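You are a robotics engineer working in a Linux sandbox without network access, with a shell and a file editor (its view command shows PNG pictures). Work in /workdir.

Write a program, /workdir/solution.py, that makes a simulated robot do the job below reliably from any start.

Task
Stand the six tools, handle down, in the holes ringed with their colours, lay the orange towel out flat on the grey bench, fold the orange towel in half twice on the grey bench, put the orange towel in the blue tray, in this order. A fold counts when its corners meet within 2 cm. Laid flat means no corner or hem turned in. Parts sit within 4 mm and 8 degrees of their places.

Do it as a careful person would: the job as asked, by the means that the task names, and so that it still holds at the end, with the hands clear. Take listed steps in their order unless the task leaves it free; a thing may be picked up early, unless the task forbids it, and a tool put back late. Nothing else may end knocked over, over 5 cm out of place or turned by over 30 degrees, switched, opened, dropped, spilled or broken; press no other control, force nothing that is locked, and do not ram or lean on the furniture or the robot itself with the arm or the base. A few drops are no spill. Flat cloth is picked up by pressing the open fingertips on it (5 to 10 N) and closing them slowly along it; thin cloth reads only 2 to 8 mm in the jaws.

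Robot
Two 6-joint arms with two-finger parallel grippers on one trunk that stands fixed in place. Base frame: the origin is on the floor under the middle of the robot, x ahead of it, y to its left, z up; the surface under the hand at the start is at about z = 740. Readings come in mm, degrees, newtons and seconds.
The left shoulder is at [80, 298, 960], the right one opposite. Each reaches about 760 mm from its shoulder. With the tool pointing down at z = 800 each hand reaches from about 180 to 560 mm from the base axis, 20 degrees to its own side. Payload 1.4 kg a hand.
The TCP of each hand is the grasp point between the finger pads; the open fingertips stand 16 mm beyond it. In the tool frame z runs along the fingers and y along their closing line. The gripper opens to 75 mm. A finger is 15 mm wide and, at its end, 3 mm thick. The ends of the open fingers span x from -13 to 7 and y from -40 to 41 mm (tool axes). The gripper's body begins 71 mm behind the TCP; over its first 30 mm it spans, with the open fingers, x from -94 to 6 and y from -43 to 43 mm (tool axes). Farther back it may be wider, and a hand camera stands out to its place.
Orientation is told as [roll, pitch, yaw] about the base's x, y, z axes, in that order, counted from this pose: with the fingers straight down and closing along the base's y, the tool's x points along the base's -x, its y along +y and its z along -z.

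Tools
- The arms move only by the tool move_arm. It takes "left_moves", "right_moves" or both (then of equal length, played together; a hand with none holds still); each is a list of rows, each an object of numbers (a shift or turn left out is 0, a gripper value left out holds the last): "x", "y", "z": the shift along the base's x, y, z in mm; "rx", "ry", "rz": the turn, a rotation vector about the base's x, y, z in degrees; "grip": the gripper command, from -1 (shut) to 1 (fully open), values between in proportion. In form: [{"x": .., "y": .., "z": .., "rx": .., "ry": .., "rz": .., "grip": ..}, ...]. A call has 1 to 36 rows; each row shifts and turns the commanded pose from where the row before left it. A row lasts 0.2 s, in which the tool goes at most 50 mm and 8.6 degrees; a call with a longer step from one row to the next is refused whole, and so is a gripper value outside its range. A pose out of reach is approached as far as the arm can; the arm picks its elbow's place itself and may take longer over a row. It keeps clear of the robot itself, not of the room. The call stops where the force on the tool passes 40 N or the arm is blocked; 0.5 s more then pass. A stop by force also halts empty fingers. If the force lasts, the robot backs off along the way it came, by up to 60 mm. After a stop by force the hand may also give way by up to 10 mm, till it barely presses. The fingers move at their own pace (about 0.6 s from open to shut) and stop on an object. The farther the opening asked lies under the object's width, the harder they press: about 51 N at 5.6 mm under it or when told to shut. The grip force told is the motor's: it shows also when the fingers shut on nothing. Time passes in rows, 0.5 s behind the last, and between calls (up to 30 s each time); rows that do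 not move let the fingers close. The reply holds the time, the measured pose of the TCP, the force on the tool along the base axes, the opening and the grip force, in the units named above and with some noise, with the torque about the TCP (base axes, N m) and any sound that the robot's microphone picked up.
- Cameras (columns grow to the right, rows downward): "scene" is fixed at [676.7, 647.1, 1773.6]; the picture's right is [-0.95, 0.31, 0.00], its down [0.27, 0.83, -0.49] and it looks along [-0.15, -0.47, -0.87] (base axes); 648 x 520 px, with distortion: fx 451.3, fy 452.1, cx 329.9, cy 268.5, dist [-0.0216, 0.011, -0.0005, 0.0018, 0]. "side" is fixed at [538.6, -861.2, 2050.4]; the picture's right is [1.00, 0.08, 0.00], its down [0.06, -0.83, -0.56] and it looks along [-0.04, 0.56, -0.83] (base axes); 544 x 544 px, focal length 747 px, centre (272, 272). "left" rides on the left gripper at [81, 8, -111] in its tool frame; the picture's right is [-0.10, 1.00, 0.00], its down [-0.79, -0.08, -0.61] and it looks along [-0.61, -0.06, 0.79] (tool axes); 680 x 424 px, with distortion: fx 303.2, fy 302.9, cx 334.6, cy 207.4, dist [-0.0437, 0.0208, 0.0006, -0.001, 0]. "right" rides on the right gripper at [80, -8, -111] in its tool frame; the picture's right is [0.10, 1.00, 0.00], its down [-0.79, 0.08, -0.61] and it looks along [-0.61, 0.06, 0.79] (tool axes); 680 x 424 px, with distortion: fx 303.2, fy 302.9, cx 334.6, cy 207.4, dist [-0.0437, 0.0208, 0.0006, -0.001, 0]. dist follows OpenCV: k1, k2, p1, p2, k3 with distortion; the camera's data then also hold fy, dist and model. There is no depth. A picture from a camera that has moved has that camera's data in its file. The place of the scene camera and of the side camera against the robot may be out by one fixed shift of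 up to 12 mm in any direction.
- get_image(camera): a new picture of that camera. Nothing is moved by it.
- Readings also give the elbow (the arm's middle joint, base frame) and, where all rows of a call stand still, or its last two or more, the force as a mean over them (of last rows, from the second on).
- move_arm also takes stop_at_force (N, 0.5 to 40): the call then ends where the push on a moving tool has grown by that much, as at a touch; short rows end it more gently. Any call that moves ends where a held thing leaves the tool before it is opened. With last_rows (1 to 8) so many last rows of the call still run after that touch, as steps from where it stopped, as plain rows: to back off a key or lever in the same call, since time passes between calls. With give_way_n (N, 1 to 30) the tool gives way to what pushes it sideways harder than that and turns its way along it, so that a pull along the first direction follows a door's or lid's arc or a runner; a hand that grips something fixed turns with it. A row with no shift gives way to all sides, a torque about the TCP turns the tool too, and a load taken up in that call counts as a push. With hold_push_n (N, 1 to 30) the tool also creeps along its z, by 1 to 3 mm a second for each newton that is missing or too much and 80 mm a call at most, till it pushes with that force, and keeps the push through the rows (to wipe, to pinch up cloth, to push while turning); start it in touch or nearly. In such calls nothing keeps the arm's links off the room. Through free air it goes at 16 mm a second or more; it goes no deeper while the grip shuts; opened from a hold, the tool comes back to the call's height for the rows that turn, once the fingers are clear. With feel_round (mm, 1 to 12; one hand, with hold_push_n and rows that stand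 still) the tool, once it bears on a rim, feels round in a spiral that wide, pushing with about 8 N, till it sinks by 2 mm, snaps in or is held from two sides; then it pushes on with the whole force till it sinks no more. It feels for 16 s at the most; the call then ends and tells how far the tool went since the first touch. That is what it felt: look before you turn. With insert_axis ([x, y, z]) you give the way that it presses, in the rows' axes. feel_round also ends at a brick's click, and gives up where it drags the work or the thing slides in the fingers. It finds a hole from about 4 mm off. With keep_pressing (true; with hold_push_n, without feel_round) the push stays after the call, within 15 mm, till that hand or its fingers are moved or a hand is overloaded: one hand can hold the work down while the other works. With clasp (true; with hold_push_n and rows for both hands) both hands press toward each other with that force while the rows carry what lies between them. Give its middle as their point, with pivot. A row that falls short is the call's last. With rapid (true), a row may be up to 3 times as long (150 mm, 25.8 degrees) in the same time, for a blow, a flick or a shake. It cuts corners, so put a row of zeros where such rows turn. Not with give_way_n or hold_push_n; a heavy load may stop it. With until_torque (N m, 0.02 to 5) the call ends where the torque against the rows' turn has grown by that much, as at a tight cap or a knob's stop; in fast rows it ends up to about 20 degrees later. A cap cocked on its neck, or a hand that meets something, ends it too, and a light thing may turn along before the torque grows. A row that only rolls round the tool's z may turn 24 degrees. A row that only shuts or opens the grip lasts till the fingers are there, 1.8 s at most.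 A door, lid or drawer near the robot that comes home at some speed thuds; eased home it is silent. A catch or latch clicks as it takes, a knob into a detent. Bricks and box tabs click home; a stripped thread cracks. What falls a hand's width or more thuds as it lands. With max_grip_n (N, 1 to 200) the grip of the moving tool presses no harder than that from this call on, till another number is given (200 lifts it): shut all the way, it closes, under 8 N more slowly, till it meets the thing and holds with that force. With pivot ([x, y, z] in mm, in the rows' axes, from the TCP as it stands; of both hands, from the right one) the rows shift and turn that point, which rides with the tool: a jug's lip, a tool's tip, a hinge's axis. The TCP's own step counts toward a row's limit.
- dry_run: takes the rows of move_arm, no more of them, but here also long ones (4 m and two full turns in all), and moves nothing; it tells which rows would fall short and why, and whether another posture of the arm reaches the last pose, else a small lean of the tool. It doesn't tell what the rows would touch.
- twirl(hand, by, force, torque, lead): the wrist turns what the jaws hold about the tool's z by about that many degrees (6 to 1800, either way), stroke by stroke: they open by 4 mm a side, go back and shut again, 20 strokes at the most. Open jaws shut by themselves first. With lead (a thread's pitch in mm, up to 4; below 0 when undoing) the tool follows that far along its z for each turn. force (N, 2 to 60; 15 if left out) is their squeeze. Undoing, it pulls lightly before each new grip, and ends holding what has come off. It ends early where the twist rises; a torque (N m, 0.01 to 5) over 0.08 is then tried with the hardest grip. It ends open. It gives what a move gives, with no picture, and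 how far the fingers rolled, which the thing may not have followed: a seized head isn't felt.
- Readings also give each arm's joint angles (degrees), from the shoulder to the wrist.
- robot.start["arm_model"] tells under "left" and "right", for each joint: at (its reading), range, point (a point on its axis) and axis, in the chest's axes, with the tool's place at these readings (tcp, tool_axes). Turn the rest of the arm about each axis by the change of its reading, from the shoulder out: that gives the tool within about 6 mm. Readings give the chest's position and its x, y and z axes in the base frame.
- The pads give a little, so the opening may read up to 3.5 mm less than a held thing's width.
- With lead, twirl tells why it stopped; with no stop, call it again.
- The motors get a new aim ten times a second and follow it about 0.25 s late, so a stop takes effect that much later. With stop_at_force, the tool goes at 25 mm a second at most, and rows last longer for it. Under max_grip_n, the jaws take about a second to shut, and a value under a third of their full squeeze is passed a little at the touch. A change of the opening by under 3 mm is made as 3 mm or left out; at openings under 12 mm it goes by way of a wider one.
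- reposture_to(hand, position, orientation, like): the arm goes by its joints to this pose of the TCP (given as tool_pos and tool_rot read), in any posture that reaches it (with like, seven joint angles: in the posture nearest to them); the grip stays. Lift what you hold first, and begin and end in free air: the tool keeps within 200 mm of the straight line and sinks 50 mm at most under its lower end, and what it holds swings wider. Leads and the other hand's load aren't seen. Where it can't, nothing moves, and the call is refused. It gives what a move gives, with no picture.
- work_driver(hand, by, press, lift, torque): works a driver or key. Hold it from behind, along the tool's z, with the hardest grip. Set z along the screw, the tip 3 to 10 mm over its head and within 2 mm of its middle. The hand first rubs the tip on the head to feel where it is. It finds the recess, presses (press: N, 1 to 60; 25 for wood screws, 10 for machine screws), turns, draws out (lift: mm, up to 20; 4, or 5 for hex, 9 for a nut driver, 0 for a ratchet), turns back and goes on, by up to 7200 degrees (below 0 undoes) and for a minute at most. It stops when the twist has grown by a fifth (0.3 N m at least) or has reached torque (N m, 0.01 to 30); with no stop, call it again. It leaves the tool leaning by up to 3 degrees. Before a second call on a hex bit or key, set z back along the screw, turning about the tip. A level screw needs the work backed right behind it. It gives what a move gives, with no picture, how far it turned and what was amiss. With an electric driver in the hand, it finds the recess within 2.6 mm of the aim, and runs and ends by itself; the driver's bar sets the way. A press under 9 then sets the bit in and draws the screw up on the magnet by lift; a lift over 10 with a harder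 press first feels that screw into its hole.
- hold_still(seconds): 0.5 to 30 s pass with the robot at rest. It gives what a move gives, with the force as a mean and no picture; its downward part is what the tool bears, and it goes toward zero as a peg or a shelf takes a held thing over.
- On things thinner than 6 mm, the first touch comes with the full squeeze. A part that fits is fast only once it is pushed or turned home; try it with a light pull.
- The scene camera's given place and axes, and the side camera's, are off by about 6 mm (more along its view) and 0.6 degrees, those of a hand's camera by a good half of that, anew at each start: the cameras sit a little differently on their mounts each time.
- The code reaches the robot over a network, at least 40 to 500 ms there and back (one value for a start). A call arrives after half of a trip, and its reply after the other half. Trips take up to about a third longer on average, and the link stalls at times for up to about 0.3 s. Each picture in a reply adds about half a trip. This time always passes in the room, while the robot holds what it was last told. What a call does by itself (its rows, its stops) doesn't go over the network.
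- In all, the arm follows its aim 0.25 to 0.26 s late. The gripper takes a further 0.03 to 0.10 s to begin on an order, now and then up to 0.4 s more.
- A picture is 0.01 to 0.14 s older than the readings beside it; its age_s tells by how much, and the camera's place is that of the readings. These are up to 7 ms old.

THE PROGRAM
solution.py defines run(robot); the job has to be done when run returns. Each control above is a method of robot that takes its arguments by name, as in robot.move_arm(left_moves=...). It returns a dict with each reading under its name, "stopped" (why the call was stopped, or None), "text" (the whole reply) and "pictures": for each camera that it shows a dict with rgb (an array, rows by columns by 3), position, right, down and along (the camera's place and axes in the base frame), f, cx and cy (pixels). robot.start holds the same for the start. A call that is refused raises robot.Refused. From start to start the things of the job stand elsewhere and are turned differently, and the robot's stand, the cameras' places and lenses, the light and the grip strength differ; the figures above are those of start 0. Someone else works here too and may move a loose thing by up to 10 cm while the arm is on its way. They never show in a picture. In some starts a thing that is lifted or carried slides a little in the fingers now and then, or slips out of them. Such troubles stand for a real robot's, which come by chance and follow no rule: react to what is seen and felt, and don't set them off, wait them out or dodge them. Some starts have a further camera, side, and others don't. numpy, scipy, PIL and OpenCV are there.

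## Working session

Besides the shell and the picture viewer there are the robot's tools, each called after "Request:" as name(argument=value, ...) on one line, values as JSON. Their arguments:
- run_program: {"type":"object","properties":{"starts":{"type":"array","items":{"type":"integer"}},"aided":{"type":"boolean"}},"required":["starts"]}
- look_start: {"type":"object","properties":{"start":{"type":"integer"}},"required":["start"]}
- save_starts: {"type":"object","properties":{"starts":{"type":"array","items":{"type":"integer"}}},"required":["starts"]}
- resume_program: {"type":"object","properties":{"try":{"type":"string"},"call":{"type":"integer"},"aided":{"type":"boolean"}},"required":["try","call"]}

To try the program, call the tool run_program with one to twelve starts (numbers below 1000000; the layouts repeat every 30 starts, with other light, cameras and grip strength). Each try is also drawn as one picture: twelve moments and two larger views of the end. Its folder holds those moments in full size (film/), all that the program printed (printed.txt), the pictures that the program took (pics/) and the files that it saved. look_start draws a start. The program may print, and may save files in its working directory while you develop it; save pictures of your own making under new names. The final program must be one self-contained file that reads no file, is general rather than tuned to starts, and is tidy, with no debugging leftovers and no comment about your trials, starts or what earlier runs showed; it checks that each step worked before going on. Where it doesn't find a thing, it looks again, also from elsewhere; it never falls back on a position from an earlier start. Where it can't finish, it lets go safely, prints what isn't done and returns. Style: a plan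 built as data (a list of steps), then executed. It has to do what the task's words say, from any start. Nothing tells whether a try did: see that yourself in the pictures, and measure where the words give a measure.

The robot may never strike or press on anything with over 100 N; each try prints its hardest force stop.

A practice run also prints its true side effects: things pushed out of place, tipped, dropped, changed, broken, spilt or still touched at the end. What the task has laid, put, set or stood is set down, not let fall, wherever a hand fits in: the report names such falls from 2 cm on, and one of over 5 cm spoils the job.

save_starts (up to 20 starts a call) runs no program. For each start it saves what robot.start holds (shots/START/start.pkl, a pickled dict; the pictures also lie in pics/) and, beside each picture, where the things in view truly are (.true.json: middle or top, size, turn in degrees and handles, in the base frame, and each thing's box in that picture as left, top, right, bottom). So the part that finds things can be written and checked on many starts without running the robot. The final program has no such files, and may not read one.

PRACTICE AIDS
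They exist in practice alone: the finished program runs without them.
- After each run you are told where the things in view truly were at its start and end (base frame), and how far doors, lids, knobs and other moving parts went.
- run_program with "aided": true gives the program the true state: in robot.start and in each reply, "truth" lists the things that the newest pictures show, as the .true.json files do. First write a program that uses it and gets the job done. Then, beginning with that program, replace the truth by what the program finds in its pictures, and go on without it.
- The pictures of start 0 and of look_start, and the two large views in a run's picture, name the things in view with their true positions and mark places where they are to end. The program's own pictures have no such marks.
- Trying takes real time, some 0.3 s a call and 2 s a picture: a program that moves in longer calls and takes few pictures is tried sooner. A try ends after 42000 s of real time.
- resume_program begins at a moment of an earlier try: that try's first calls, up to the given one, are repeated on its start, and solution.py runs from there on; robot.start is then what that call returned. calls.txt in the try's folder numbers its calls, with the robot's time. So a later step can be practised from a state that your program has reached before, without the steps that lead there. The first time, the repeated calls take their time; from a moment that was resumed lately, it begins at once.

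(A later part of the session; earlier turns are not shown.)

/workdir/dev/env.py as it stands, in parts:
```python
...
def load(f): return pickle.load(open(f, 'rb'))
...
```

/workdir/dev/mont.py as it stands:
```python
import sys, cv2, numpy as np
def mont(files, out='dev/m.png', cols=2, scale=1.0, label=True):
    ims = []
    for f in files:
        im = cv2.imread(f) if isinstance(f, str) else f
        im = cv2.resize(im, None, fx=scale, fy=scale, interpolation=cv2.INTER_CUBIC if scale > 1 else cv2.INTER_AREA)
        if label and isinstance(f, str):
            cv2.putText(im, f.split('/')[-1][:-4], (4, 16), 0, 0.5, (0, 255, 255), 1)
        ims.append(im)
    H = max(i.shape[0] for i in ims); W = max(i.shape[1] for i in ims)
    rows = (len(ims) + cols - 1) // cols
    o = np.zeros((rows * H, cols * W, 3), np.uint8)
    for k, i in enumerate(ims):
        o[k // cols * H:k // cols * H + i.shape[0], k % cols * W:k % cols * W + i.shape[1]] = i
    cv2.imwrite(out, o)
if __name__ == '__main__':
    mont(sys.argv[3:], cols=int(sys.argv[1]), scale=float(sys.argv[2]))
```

View /workdir/dev/m.png

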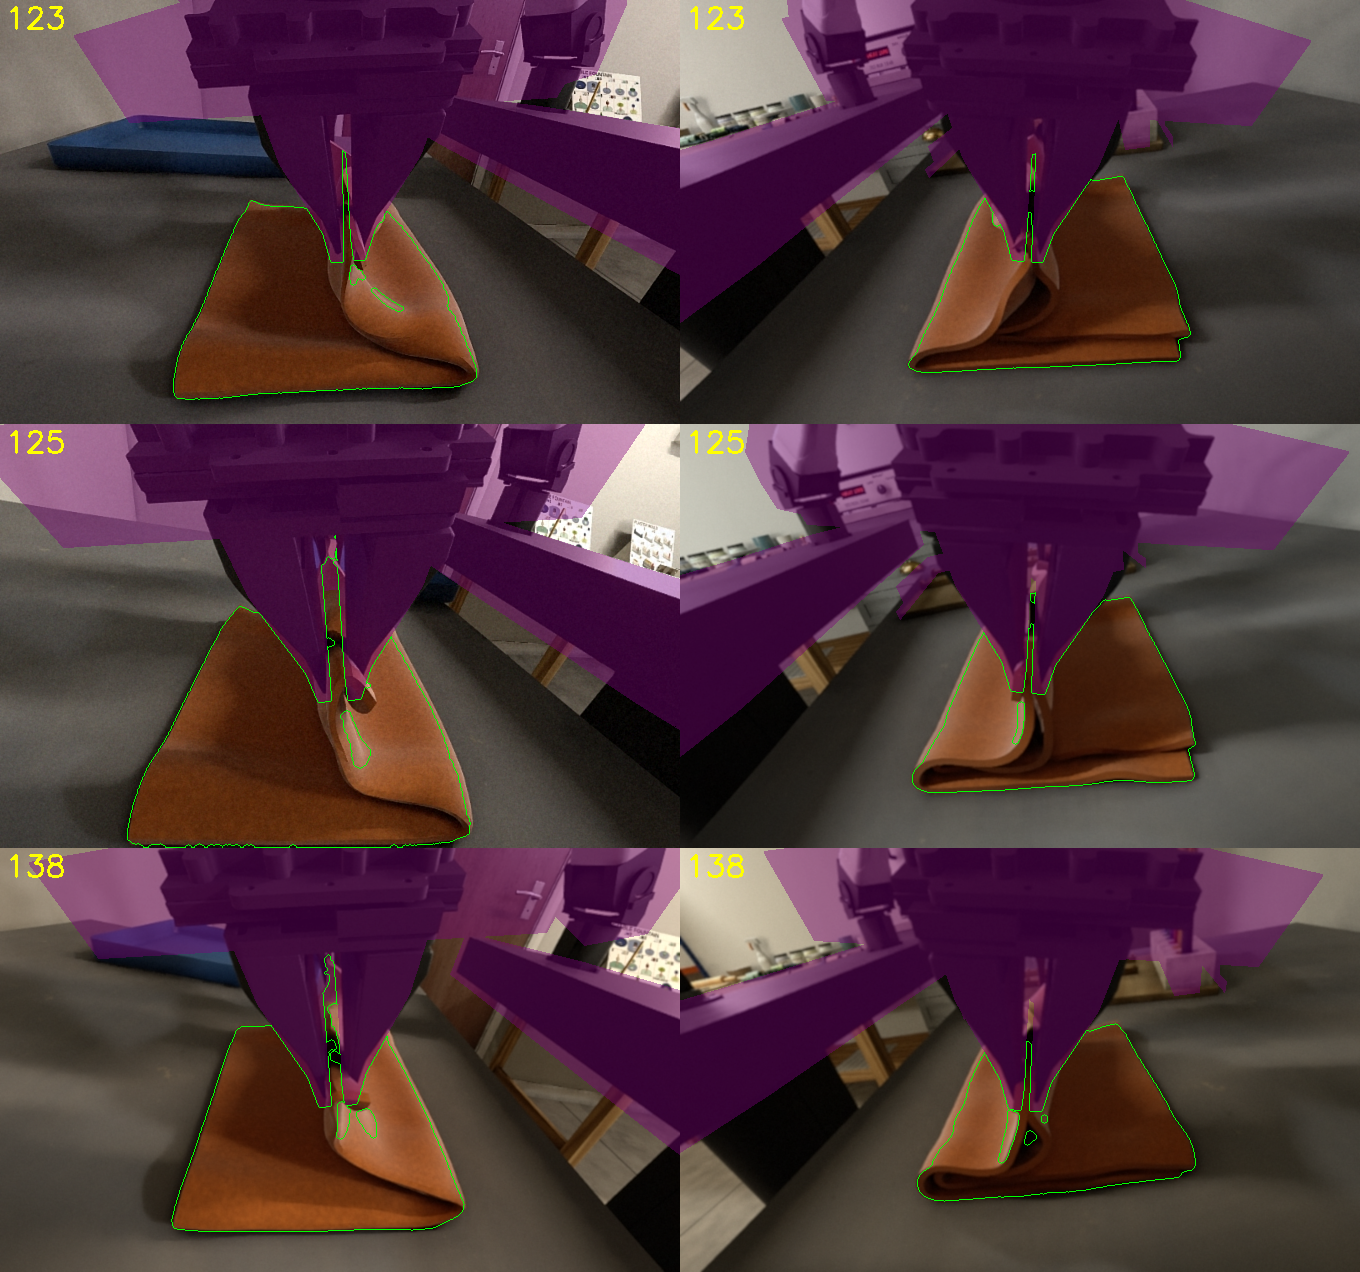

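```bash
cd /workdir; for s in 123 125 128 138; do echo == $s; awk '/STEP fold the towel in half$/{p=1} p{print} /DONE fold the towel in half/{p=0}' runs/083_start$s/log.txt | grep -E "corner|held|apex right|before|down|DONE" | cut -c1-220; done
```

```text
== 123
 574.2 #319   corner left 0 [237.   89.1] [ 0.2 -0. ] [88.  0.  0. 88.] 1.0
 574.2 #320   corner right 1 [ 230.4 -197.6] [-2.1  4. ] [80. 80.  0.  0.] 0.98
 582.5 #324   held [ 21.6 -24.4   4. ] 4.2 [24.  22.6  1. ] 4.4 | [[641.0,90.0,747.0],[266.0,87.0,747.0],[643.0,-204.0,747.0],[263.0,-195.0,768.0]]
 587.9 #327   apex right 3.7 [[487.0, -208.0], [486.0, 88.0]] [[2.0, -3.0], [-3.0, -1.0]] [ 16.  80. 304. 136.] 0.87 lack [0.7 0.2] | [[265,84,908],[263,-196,931],[491,-209,747],[491,84,747]] 0.6
 592.9 #330   corner left 3 [488.4  83.1] [ 1.2 -2.4] [ 0.  0. 88. 88.] 1.0
 592.9 #330   corner right 2 [ 483.1 -211.4] [-6.6  3.3] [ 0. 80. 88.  0.] 1.0
 596.2 #331   before [-0.3 -4.  17.7] 4.0 [ 4.7  3.9 16. ] 3.7 | [[492.0,84.0,747.0],[458.0,90.0,762.0],[490.0,-210.0,747.0],[452.0,-194.0,787.0]]
 599.9 #334   down [450.4  73.4] [-0.6 -1.5 16.3] 4.0 [ 437.8 -179.2] [ 1.   2.  15.8] 3.7 gap 239.7 252.95 | [[492.0,84.0,747.0],[457.0,92.0,760.0],[490.0,-210.0,748.0],[448.0,-195.0,786.0]]
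 609.0 #341 DONE fold the towel in half open 0.52 top 759.0 pairs [292. 301.   7.   9. 286. 295.] by height [[0, 0, 743], [3, 9, 748], [7, 295, 748], [11, 301, 755]] tray ([573.0, -388.0, 755.0], -90.0) | [[496.0,83.0,74
 948.3 #511   corner left 0 [258.   86.2] [ 1.1 -0.8] [96.  0.  0. 80.] 0.92
 948.3 #512   corner right 1 [ 253.8 -199.1] [ 2.1 -2.3] [88. 80.  0.  0.] 1.0
 959.1 #518   held [ 21.1 -20.    3.5] 3.1 [21.9 25.2  0.7] 4.0 | [[665.0,86.0,748.0],[287.0,81.0,764.0],[663.0,-209.0,743.0],[284.0,-186.0,757.0]]
 964.5 #521   apex right 4.0 [[479.0, -212.0], [478.0, 89.0]] [[2.0, -6.0], [-2.0, -5.0]] [ 16. 112. 304. 136.] 0.89 lack [0.8 0.9] | [[486,82,748],[483,-211,743],[264,-189,920],[265,81,925]] 0.58
 969.6 #524   corner left 3 [482.   78.5] [ 1.8 -5.3] [ 0.  0. 80. 88.] 1.0
 969.6 #524   corner right 2 [ 475.4 -213.1] [-6.5  6.4] [ 0. 80. 80.  0.] 1.0
 972.9 #525   before [-2.9 -3.3 17. ] 2.9 [ 3.2  3.5 15.7] 4.0 | [[489.0,83.0,749.0],[450.0,84.0,778.0],[483.0,-212.0,743.0],[442.0,-186.0,775.0]]
 974.2 #526   down [444.1  73.3] [ 1.1 -1.1 17.3] 2.9 [ 430.2 -178.2] [ 1.5  1.1 15.9] 4.0 gap 240.1 251.84 | [[492.0,84.0,749.0],[453.0,86.0,778.0],[483.0,-212.0,743.0],[440.0,-187.0,774.0]]
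 983.0 #533 DONE fold the towel in half open 0.52 top 758.0 pairs [294. 277.   7.  17. 299. 282.] by height [[0, 0, 743], [-12, -294, 743], [-15, -277, 751], [-5, 5, 753]] tray ([573.0, -388.0, 755.0], -90.0) | [[495.0,8
== 125
 693.5 #380   corner left 0 [255.5  75.9] [-0.9 -0.8] [80.  0.  0. 80.] 1.0
 693.5 #381   corner right 1 [ 245.6 -204.2] [ 1.5 -0.4] [96. 88.  0.  0.] 1.0
 701.6 #385   held [ 22.1 -22.2   1.7] 4.5 [26.7 18.4  2. ] 6.7 | [[650.0,76.0,743.0],[274.0,78.0,747.0],[654.0,-220.0,743.0],[273.0,-200.0,747.0]]
 707.0 #388   apex right 4.8 [[492.0, -225.0], [481.0, 75.0]] [[8.0, 2.0], [-15.0, 2.0]] [  8.   0. 296. 128.] 0.97 lack [0.8 3.3] | [[261,76,911],[254,-203,907],[488,-217,743],[481,79,743]] 0.61
 712.3 #391   corner left 3 [485.4  68.8] [ 1.5 -2.3] [ 0.  0. 88. 88.] 1.0
 712.3 #391   corner right 2 [ 486.2 -229.1] [-8.2 -0.9] [ 0. 80. 88.  0.] 1.0
 715.4 #392   before [ 0.8 -6.1 16.1] 3.8 [ 2.9  7.6 16.9] 4.8 | [[482.0,78.0,743.0],[445.0,81.0,762.0],[488.0,-217.0,743.0],[445.0,-202.0,764.0]]
 719.1 #395   down [447.6  60.2] [ 2.3 -3.6 16.3] 3.8 [ 440.2 -202.2] [ 6.1  2.9 16.4] 4.8 gap 239.62 262.56 | [[484.0,78.0,743.0],[446.0,82.0,762.0],[487.0,-218.0,743.0],[449.0,-205.0,762.0]]
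 730.3 #402 NOT DONE fold the towel in half open 0.53 top 763.0 pairs [292. 293.   5.  11. 296. 297.] by height [[0, 0, 743], [6, -297, 743], [-5, -296, 752], [3, -4, 753]] tray ([376.0, -377.0, 755.0], -90.0) | [[483.0,
 967.1 #520   corner left 0 [249.   73.1] [0.6 0.1] [88.  0.  0. 88.] 1.0
 967.1 #521   corner right 1 [ 257.2 -216. ] [-1.2  1.4] [88. 88.  0.  0.] 1.0
 977.6 #527   held [ 22.3 -21.7   2.4] 3.8 [20.4 21.2  1.8] 3.8 | [[645.0,104.0,743.0],[269.0,55.0,766.0],[651.0,-192.0,744.0],[278.0,-197.0,770.0]]
 983.1 #530   apex right 3.2 [[491.0, -209.0], [483.0, 84.0]] [[-1.0, -0.0], [1.0, 3.0]] [ 16.  80. 296. 128.] 0.86 lack [1. 2.] | [[481,90,743],[491,-203,744],[262,-201,930],[254,53,928]] 0.61
 988.1 #533   corner left 3 [486.2  80.1] [ 1.3 -0.5] [ 0.  0. 88. 88.] 1.0
 988.1 #533   corner right 2 [ 487.4 -212.6] [-4.5  0.3] [ 0. 80. 96.  0.] 1.0
 991.3 #534   before [-1.1 -1.5 15.8] 3.2 [ 3.3  3.1 16.2] 3.2 | [[487.0,91.0,743.0],[445.0,76.0,780.0],[489.0,-204.0,744.0],[447.0,-179.0,788.0]]
 994.9 #537   down [448.4  72.5] [-1.4 -2.4 16.4] 3.2 [ 441.7 -182.4] [ 2.9  1.1 15.4] 3.2 gap 246.35 254.99 | [[489.0,87.0,743.0],[444.0,74.0,781.0],[484.0,-205.0,744.0],[446.0,-181.0,785.0]]
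1005.2 #544 DONE fold the towel in half open 0.52 top 763.0 pairs [293. 278.  13.  16. 296. 281.] by height [[0, 0, 743], [-4, -293, 744], [0, -278, 748], [-13, 3, 754]] tray ([283.0, -377.0, 755.0], -89.0) | [[490.0,88.
== 128
 618.0 #344   corner left 0 [234.3  61.4] [-0.3 -0.2] [88.  0.  0. 88.] 1.0
 618.0 #345   corner right 1 [ 226. -219.] [-4.2  7.6] [80. 88.  0.  0.] 0.98
 629.0 #351   held [ 21.2 -22.8   4.5] 4.2 [21.  19.2  1. ] 6.3 | [[635.0,62.0,748.0],[259.0,58.0,752.0],[634.0,-231.0,751.0],[252.0,-216.0,758.0]]
 634.4 #354   apex right 6.3 [[484.0, -238.0], [488.0, 53.0]] [[-0.0, -7.0], [1.0, -10.0]] [  8.   0. 280. 136.] 0.94 lack [0.5 2.2] | [[263,58,912],[257,-216,921],[484,-242,751],[490,50,748]] 0.6
 639.7 #357   corner left 3 [487.6  50.7] [-0.5 -0.2] [ 0.  0. 88. 80.] 1.0
 639.7 #357   corner right 2 [ 479.7 -242.6] [-7.   3.9] [ 0. 80. 88.  0.] 1.0
 643.1 #358   before [ 1.8 -3.3 17.8] 3.9 [ 5.6  5.4 17. ] 6.3 | [[491.0,51.0,748.0],[455.0,55.0,767.0],[484.0,-242.0,751.0],[445.0,-224.0,777.0]]
 645.7 #360   down [449.6  43.1] [-1.5 -0.9 16. ] 3.9 [ 434.9 -213.2] [ 0.1  1.7 15.5] 6.3 gap 238.6 256.63 | [[490.0,52.0,749.0],[452.0,57.0,765.0],[484.0,-242.0,752.0],[442.0,-227.0,776.0]]
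 654.0 #367 NOT DONE fold the towel in half open 0.52 top 759.0 pairs [292. 301.   7.   9. 285. 294.] by height [[0, 0, 747], [-6, -294, 748], [-9, -285, 752], [2, 7, 753]] tray ([488.0, -415.0, 755.0], -91.0) | [[491.0,
== 138
 689.5 #406   corner left 0 [239.6  92.3] [-1. -1.] [80.  0.  0. 88.] 1.0
 689.5 #407   corner right 1 [ 239.4 -194.1] [-0.8  1.5] [88. 88.  0.  0.] 1.0
 698.2 #412   held [ 22.7 -22.7   4.8] 4.4 [21.3 26.   0.9] 4.9 | [[646.0,78.0,743.0],[269.0,73.0,774.0],[629.0,-215.0,743.0],[257.0,-190.0,743.0]]
 703.5 #415   apex right 4.8 [[484.0, -200.0], [494.0, 98.0]] [[-5.0, -2.0], [4.0, -1.0]] [ 16.  80. 296. 128.] 0.86 lack [0.4 4.4] | [[496,81,743],[472,-212,743],[257,-192,907],[274,72,934]] 0.58
 708.2 #418   corner left 3 [491.6  91.7] [-2.6 -1.4] [ 0.  0. 88. 88.] 1.0
 708.2 #418   corner right 2 [ 483.6 -199.1] [-2.4 11.6] [ 0. 80. 72.  0.] 1.0
 711.0 #419   before [ 2.3 -2.7 20.4] 3.8 [ 2.3  1.7 15.5] 4.8 | [[501.0,82.0,743.0],[464.0,77.0,792.0],[470.0,-212.0,743.0],[438.0,-189.0,760.0]]
 713.3 #421   down [453.4  85. ] [-0.2 -1.1 15.1] 3.8 [ 439.6 -161.9] [ 0.8  0.2 15.9] 4.8 gap 237.7 247.3 | [[500.0,83.0,743.0],[462.0,78.0,787.0],[470.0,-212.0,743.0],[437.0,-190.0,760.0]]
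 721.0 #428 DONE fold the towel in half open 0.52 top 760.0 pairs [296. 278.  11.  20. 308. 289.] by height [[0, 0, 743], [-29, -295, 743], [3, 11, 746], [-20, -277, 758]] tray ([562.0, -407.0, 755.0], -92.0) | [[500.0,8
1010.7 #585   corner left 0 [240.2  93.5] [-0.4 -0.1] [88.  0.  0. 88.] 1.0
1010.7 #586   corner right 1 [ 240.3 -193.4] [-1.8  2.7] [80. 80.  0.  0.] 0.98
1020.6 #592   held [ 22.5 -20.2   4.8] 6.3 [23.8 22.9  1.5] 2.7 | [[645.0,75.0,743.0],[271.0,80.0,760.0],[638.0,-220.0,743.0],[260.0,-178.0,764.0]]
1026.0 #595   apex right 2.7 [[493.0, -209.0], [500.0, 83.0]] [[-4.0, -15.0], [4.0, -17.0]] [  8.   0. 264. 128.] 0.9 lack [1.1 9. ] | [[272,86,915],[263,-177,929],[483,-226,743],[500,66,743]] 0.61
1030.9 #598   corner left 3 [499.2  76.2] [-1.  -1.8] [ 0.  0. 88. 80.] 1.0
1030.9 #598   corner right 2 [ 488.6 -213.6] [-5.2  6.5] [ 0. 80. 80.  0.] 1.0
1033.7 #599   before [ 0.6 -1.6 17.4] 3.8 [ 2.6  3.9 16.4] 2.7 | [[501.0,66.0,743.0],[470.0,73.0,770.0],[480.0,-226.0,743.0],[444.0,-190.0,781.0]]
1034.8 #600   down [461.1  71.9] [ 0.7 -1.6 17.4] 3.8 [ 444.3 -179.7] [ 1.5  0.8 16. ] 2.7 gap 243.78 252.11 | [[501.0,66.0,743.0],[470.0,73.0,770.0],[480.0,-226.0,743.0],[443.0,-193.0,781.0]]
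1042.5 #607 DONE fold the towel in half open 0.52 top 756.0 pairs [283. 301.   7.  18. 276. 294.] by height [[0, 0, 743], [-20, -293, 743], [0, 7, 747], [-17, -275, 751]] tray ([562.0, -407.0, 755.0], -92.0) | [[500.0,67
```

```bash
cd /workdir; cat dev/ed.py; cat dev/g1.py | head -60; cat dev/env.py; python3 - <<'E'
import glob,json
seen={}
for f in sorted(glob.glob('/workdir/shots/*/pics/*scene*.true.json')):
    s=int(f.split('/')[3])
    d=json.load(open(f))
    d=d if isinstance(d,list) else d.get('things',d)
    for o in d:
        if o.get('name')=='blue tray' and s%30<20: seen[s%30]=(o.get('centre',o.get('top')),o.get('yaw'))
for k in sorted(seen): print(k,seen[k])
E
```

```text
def sub(f,a,b,n=1):
    f='/workdir/dev/src/'+f if '/' not in f else f
    s=open(f).read(); assert a in s,(f,a); open(f,'w').write(s.replace(a,b) if n==0 else s.replace(a,b,n))
def cut(f,a,b,new):
    "replace from the start of a up to (not including) b; b=None: to the end"
    f='/workdir/dev/src/'+f if '/' not in f else f
    s=open(f).read(); i=s.index(a); j=len(s) if b is None else s.index(b,i+1); open(f,'w').write(s[:i]+new+s[j:])
# offline dry run with a drawn world
exec(open('/workdir/dev/f1.py').read().split("if __name__")[0])
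CHECKPOINT=ORDER=lambda *a:None
def dry(s,verbose):
    global LOG
    sc,d=scene_of(s); fake(sc); rig=sc.rig; tr=d['blue tray']; W=dict(tray=Tray(level_pose(tr.get('centre',tr.get('top')),tr['yaw']+90)))
    for a in rig.arms.values(): a.q=a.joints_for(rest_pose(a)); a.aim=a.q.copy()
    A=np.array(d['orange towel']['own_corners'][2][:2]); c=np.array(d['orange towel']['centre'][:2])
    W['towel']=np.array([A,A+130*along(85)[:2],c+[0,110],c+[-90,20],c+[-50,-70],A+130*along(172)[:2]]);W['h']=6
    pics=rig.robot.start['pictures']
    def look_(n):
        v=View(n,dict(pics[n]),rig.fixed[n] if n in rig.fixed else rig.arms[n].camera()); im=np.full_like(v.rgb,100)
        g=v.on_level(np.stack(np.meshgrid(np.arange(im.shape[1]),np.arange(im.shape[0])),-1)+.5,BENCH); g1=v.on_level(np.stack(np.meshgrid(np.arange(im.shape[1]),np.arange(im.shape[0])),-1)+.5,BENCH+30)
        plan=Plan((0,-700),(1000,600),1.0)
        for poly,h,col in ((W['tray'].corners,30,(30,70,130)),(W['towel'],W['h'],(170,85,35))):
            m=plan.fill(poly)
            for k in (0,.5,1): im[plan.read(m,g+(g1-g)*k*h/30)>.5]=col
        v.rgb=im
        if n in rig.arms: rig.arms[n].hide_gripper(v)
        return v
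    rig.look=look_
    G=globals(); saved={}
    def hook(name,after=None,before=None):
        f=saved[name]=G[name]
        def g(*a,**k):
            before and before(); r=f(*a,**k); after and after(); return r
        G[name]=g
    o=lambda *p:sc.workplace+np.array(p,float)
    def tr_(): h=o(25,-170);u=along(40)[:2];v=along(130)[:2];e=h+350*u; W['towel']=np.array([e,e-70*u+70*v,h+60*u+50*v,h+60*u-50*v,e-70*u-70*v])
    def st(t,h=6): return lambda:W.update(towel=t(),h=h)
    hook('trail',before=tr_); hook('shift_tray',after=lambda:W.update(tray=Tray(sc.tray.pose)))
    hook('trade_corner',before=st(lambda:np.array([o(20,200),o(20,-200),o(240,-85),o(180,-25),o(200,57)])-[0,sc.workplace[1]]))
    hook('lay_near',after=st(lambda:rectangle(o(203,-12),2,(162,145))))
    hook('lay_far',after=st(lambda:rectangle(o(193,-13),-4,(190,148)))); hook('smooth',after=st(lambda:rectangle(o(203,3),2,(204,148))))
    def apex(): W['towel']=rectangle(o(150,2),1,(60,149)) if W['h']==6 else rectangle(o(150,0),-2,(58,102))
    hook('take_hem',after=apex)
    hook('fold_over',after=lambda:W.update(towel=rectangle(o(106,-4),-2,(102,154)),h=12) if W['h']==6 else W.update(towel=rectangle(o(133,0),-2,(77,102)),h=22))
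    hook('turn_towel',after=st(lambda:rectangle(o(160,0),-2,(154,102)),12))
    hook('put_in_tray',after=st(lambda:rectangle(sc.tray.pose[0],0,(102,77)),22))
    saved['stretch']=G['stretch']; G['stretch']=lambda scene:(saved['stretch'](scene),450)[1]
    saved['TOWEL']=G['TOWEL']; G['TOWEL']=lambda:np.array([[900,900,0.]]*4)
    lines=[]; LOG=lambda *a:lines.append(' '.join(str(round(float(x),2) if isinstance(x,(float,np.floating)) else x) for x in a))
    t=time.time(); VAR.update(until=1,rng=np.random.default_rng(0))
    try: left=execute(sc,[Step('', lambda s: None, None, 1)] + [s._replace(tries=1) for s in build_plan(sc)[6:-1]])
    finally:
        G.update(saved)
        if verbose: print('\n'.join(l[:330] for l in lines))
    import re
    worst=[(int(m[2]),int(m[3]),k) for k,l in enumerate(lines) if 'carry' in l or 'stages' in l for m in re.findall(r'(-?\d+)/(-?\d+)/(-?\d+)/(-?\d+)',l)]
    print(s,'left',[x.name for x in left][:1],[l[:80] for l in lines if 'TROUBLE' in l],'slack',min(worst),'room',min(w[1:] for w in worst),'travel',min((float(l.split()[-1]),k) for k,l in enumerate(lines) if 'travel' in l),round(time.time()-t))
for s in sys.argv[2:]: dry(int(s),int(sys.argv[1]))
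import glob, sys
sys.path.insert(0, '/workdir/dev')
for _f in sorted(glob.glob('/workdir/dev/src/[0-9]*.py')) + ['/workdir/dev/devlib.py']:
    exec(compile(open(_f).read(), _f, 'exec'))
ALIAS()
from mont import mont
def LOG(*a): print(*[round(float(x), 2) if isinstance(x, (float, np.floating)) else x for x in a])
def SAVE(name, image): pass
def DUMP(name, thing): pass
def load(f): return pickle.load(open(f, 'rb'))
import json
def picture_of(f):
    p = json.load(open(f[:-4] + '.json')); p['rgb'] = cv2.imread(f)[..., ::-1].copy(); return p
class Replay:
    "gives the pictures of a run in their order"
    def __init__(self, run):
        self.start = load('/workdir/shots/%s/start.pkl' % run.split('start')[1])
        self.files = [f for f in sorted(glob.glob('/workdir/runs/%s/pics/*.png' % run)) if not os.path.basename(f).startswith('000')]
    def get_image(self, camera):
        f = self.files.pop(0); assert camera in os.path.basename(f), (f, camera)
        return {'pictures': {camera: picture_of(f)}}
def survey_views(run, n=14):
    r = Replay(run); rig = Rig(r); views = []
    while len(views) < n:
        name = os.path.basename(r.files[0])[:-4].split('_')[-1]
        if name == 'right' and len(views) > 4 and views[-1].name == 'left': break
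        views.append(rig.look(name))
    return rig, views
class Fake:
    "a robot that goes exactly where it is told"
    Refused = Exception
    def __init__(self, scene): self.scene = scene
def fake(scene):
    rig = scene.rig
    def play(aims, grips=None, rest=0, **k):
        for a in aims:
            a.aim = aims[a][-1]; a.q = a.aim.copy()
            if grips and a in grips: a.width = max(grips[a][-1], 4)
        return True
    rig.play = play
    for a in rig.arms.values(): a.aims = lambda track: track
0 ([510.0, -268.0, 755.0], -87.0)
1 ([501.0, -352.0, 744.0], -89.0)
2 ([507.0, -406.0, 744.0], -92.0)
3 ([564.0, -375.0, 744.0], -92.0)
4 ([431.0, -328.0, 755.0], -86.0)
5 ([373.0, -318.0, 755.0], -95.0)
6 ([511.0, -317.0, 744.0], -91.0)
7 ([352.0, -332.0, 755.0], -99.0)
8 ([479.0, -308.0, 755.0], -94.0)
9 ([441.0, -336.0, 755.0], -79.0)
10 ([413.0, -296.0, 755.0], -73.0)
11 ([579.0, -314.0, 744.0], -85.0)
12 ([420.0, -250.0, 755.0], -85.0)
13 ([449.0, -284.0, 755.0], -95.0)
14 ([301.0, -385.0, 755.0], -100.0)
15 ([591.0, -343.0, 744.0], -87.0)
16 ([421.0, -303.0, 755.0], -88.0)
17 ([383.0, -399.0, 755.0], -102.0)
18 ([564.0, -353.0, 744.0], -82.0)
19 ([410.0, -327.0, 755.0], -75.0)
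```

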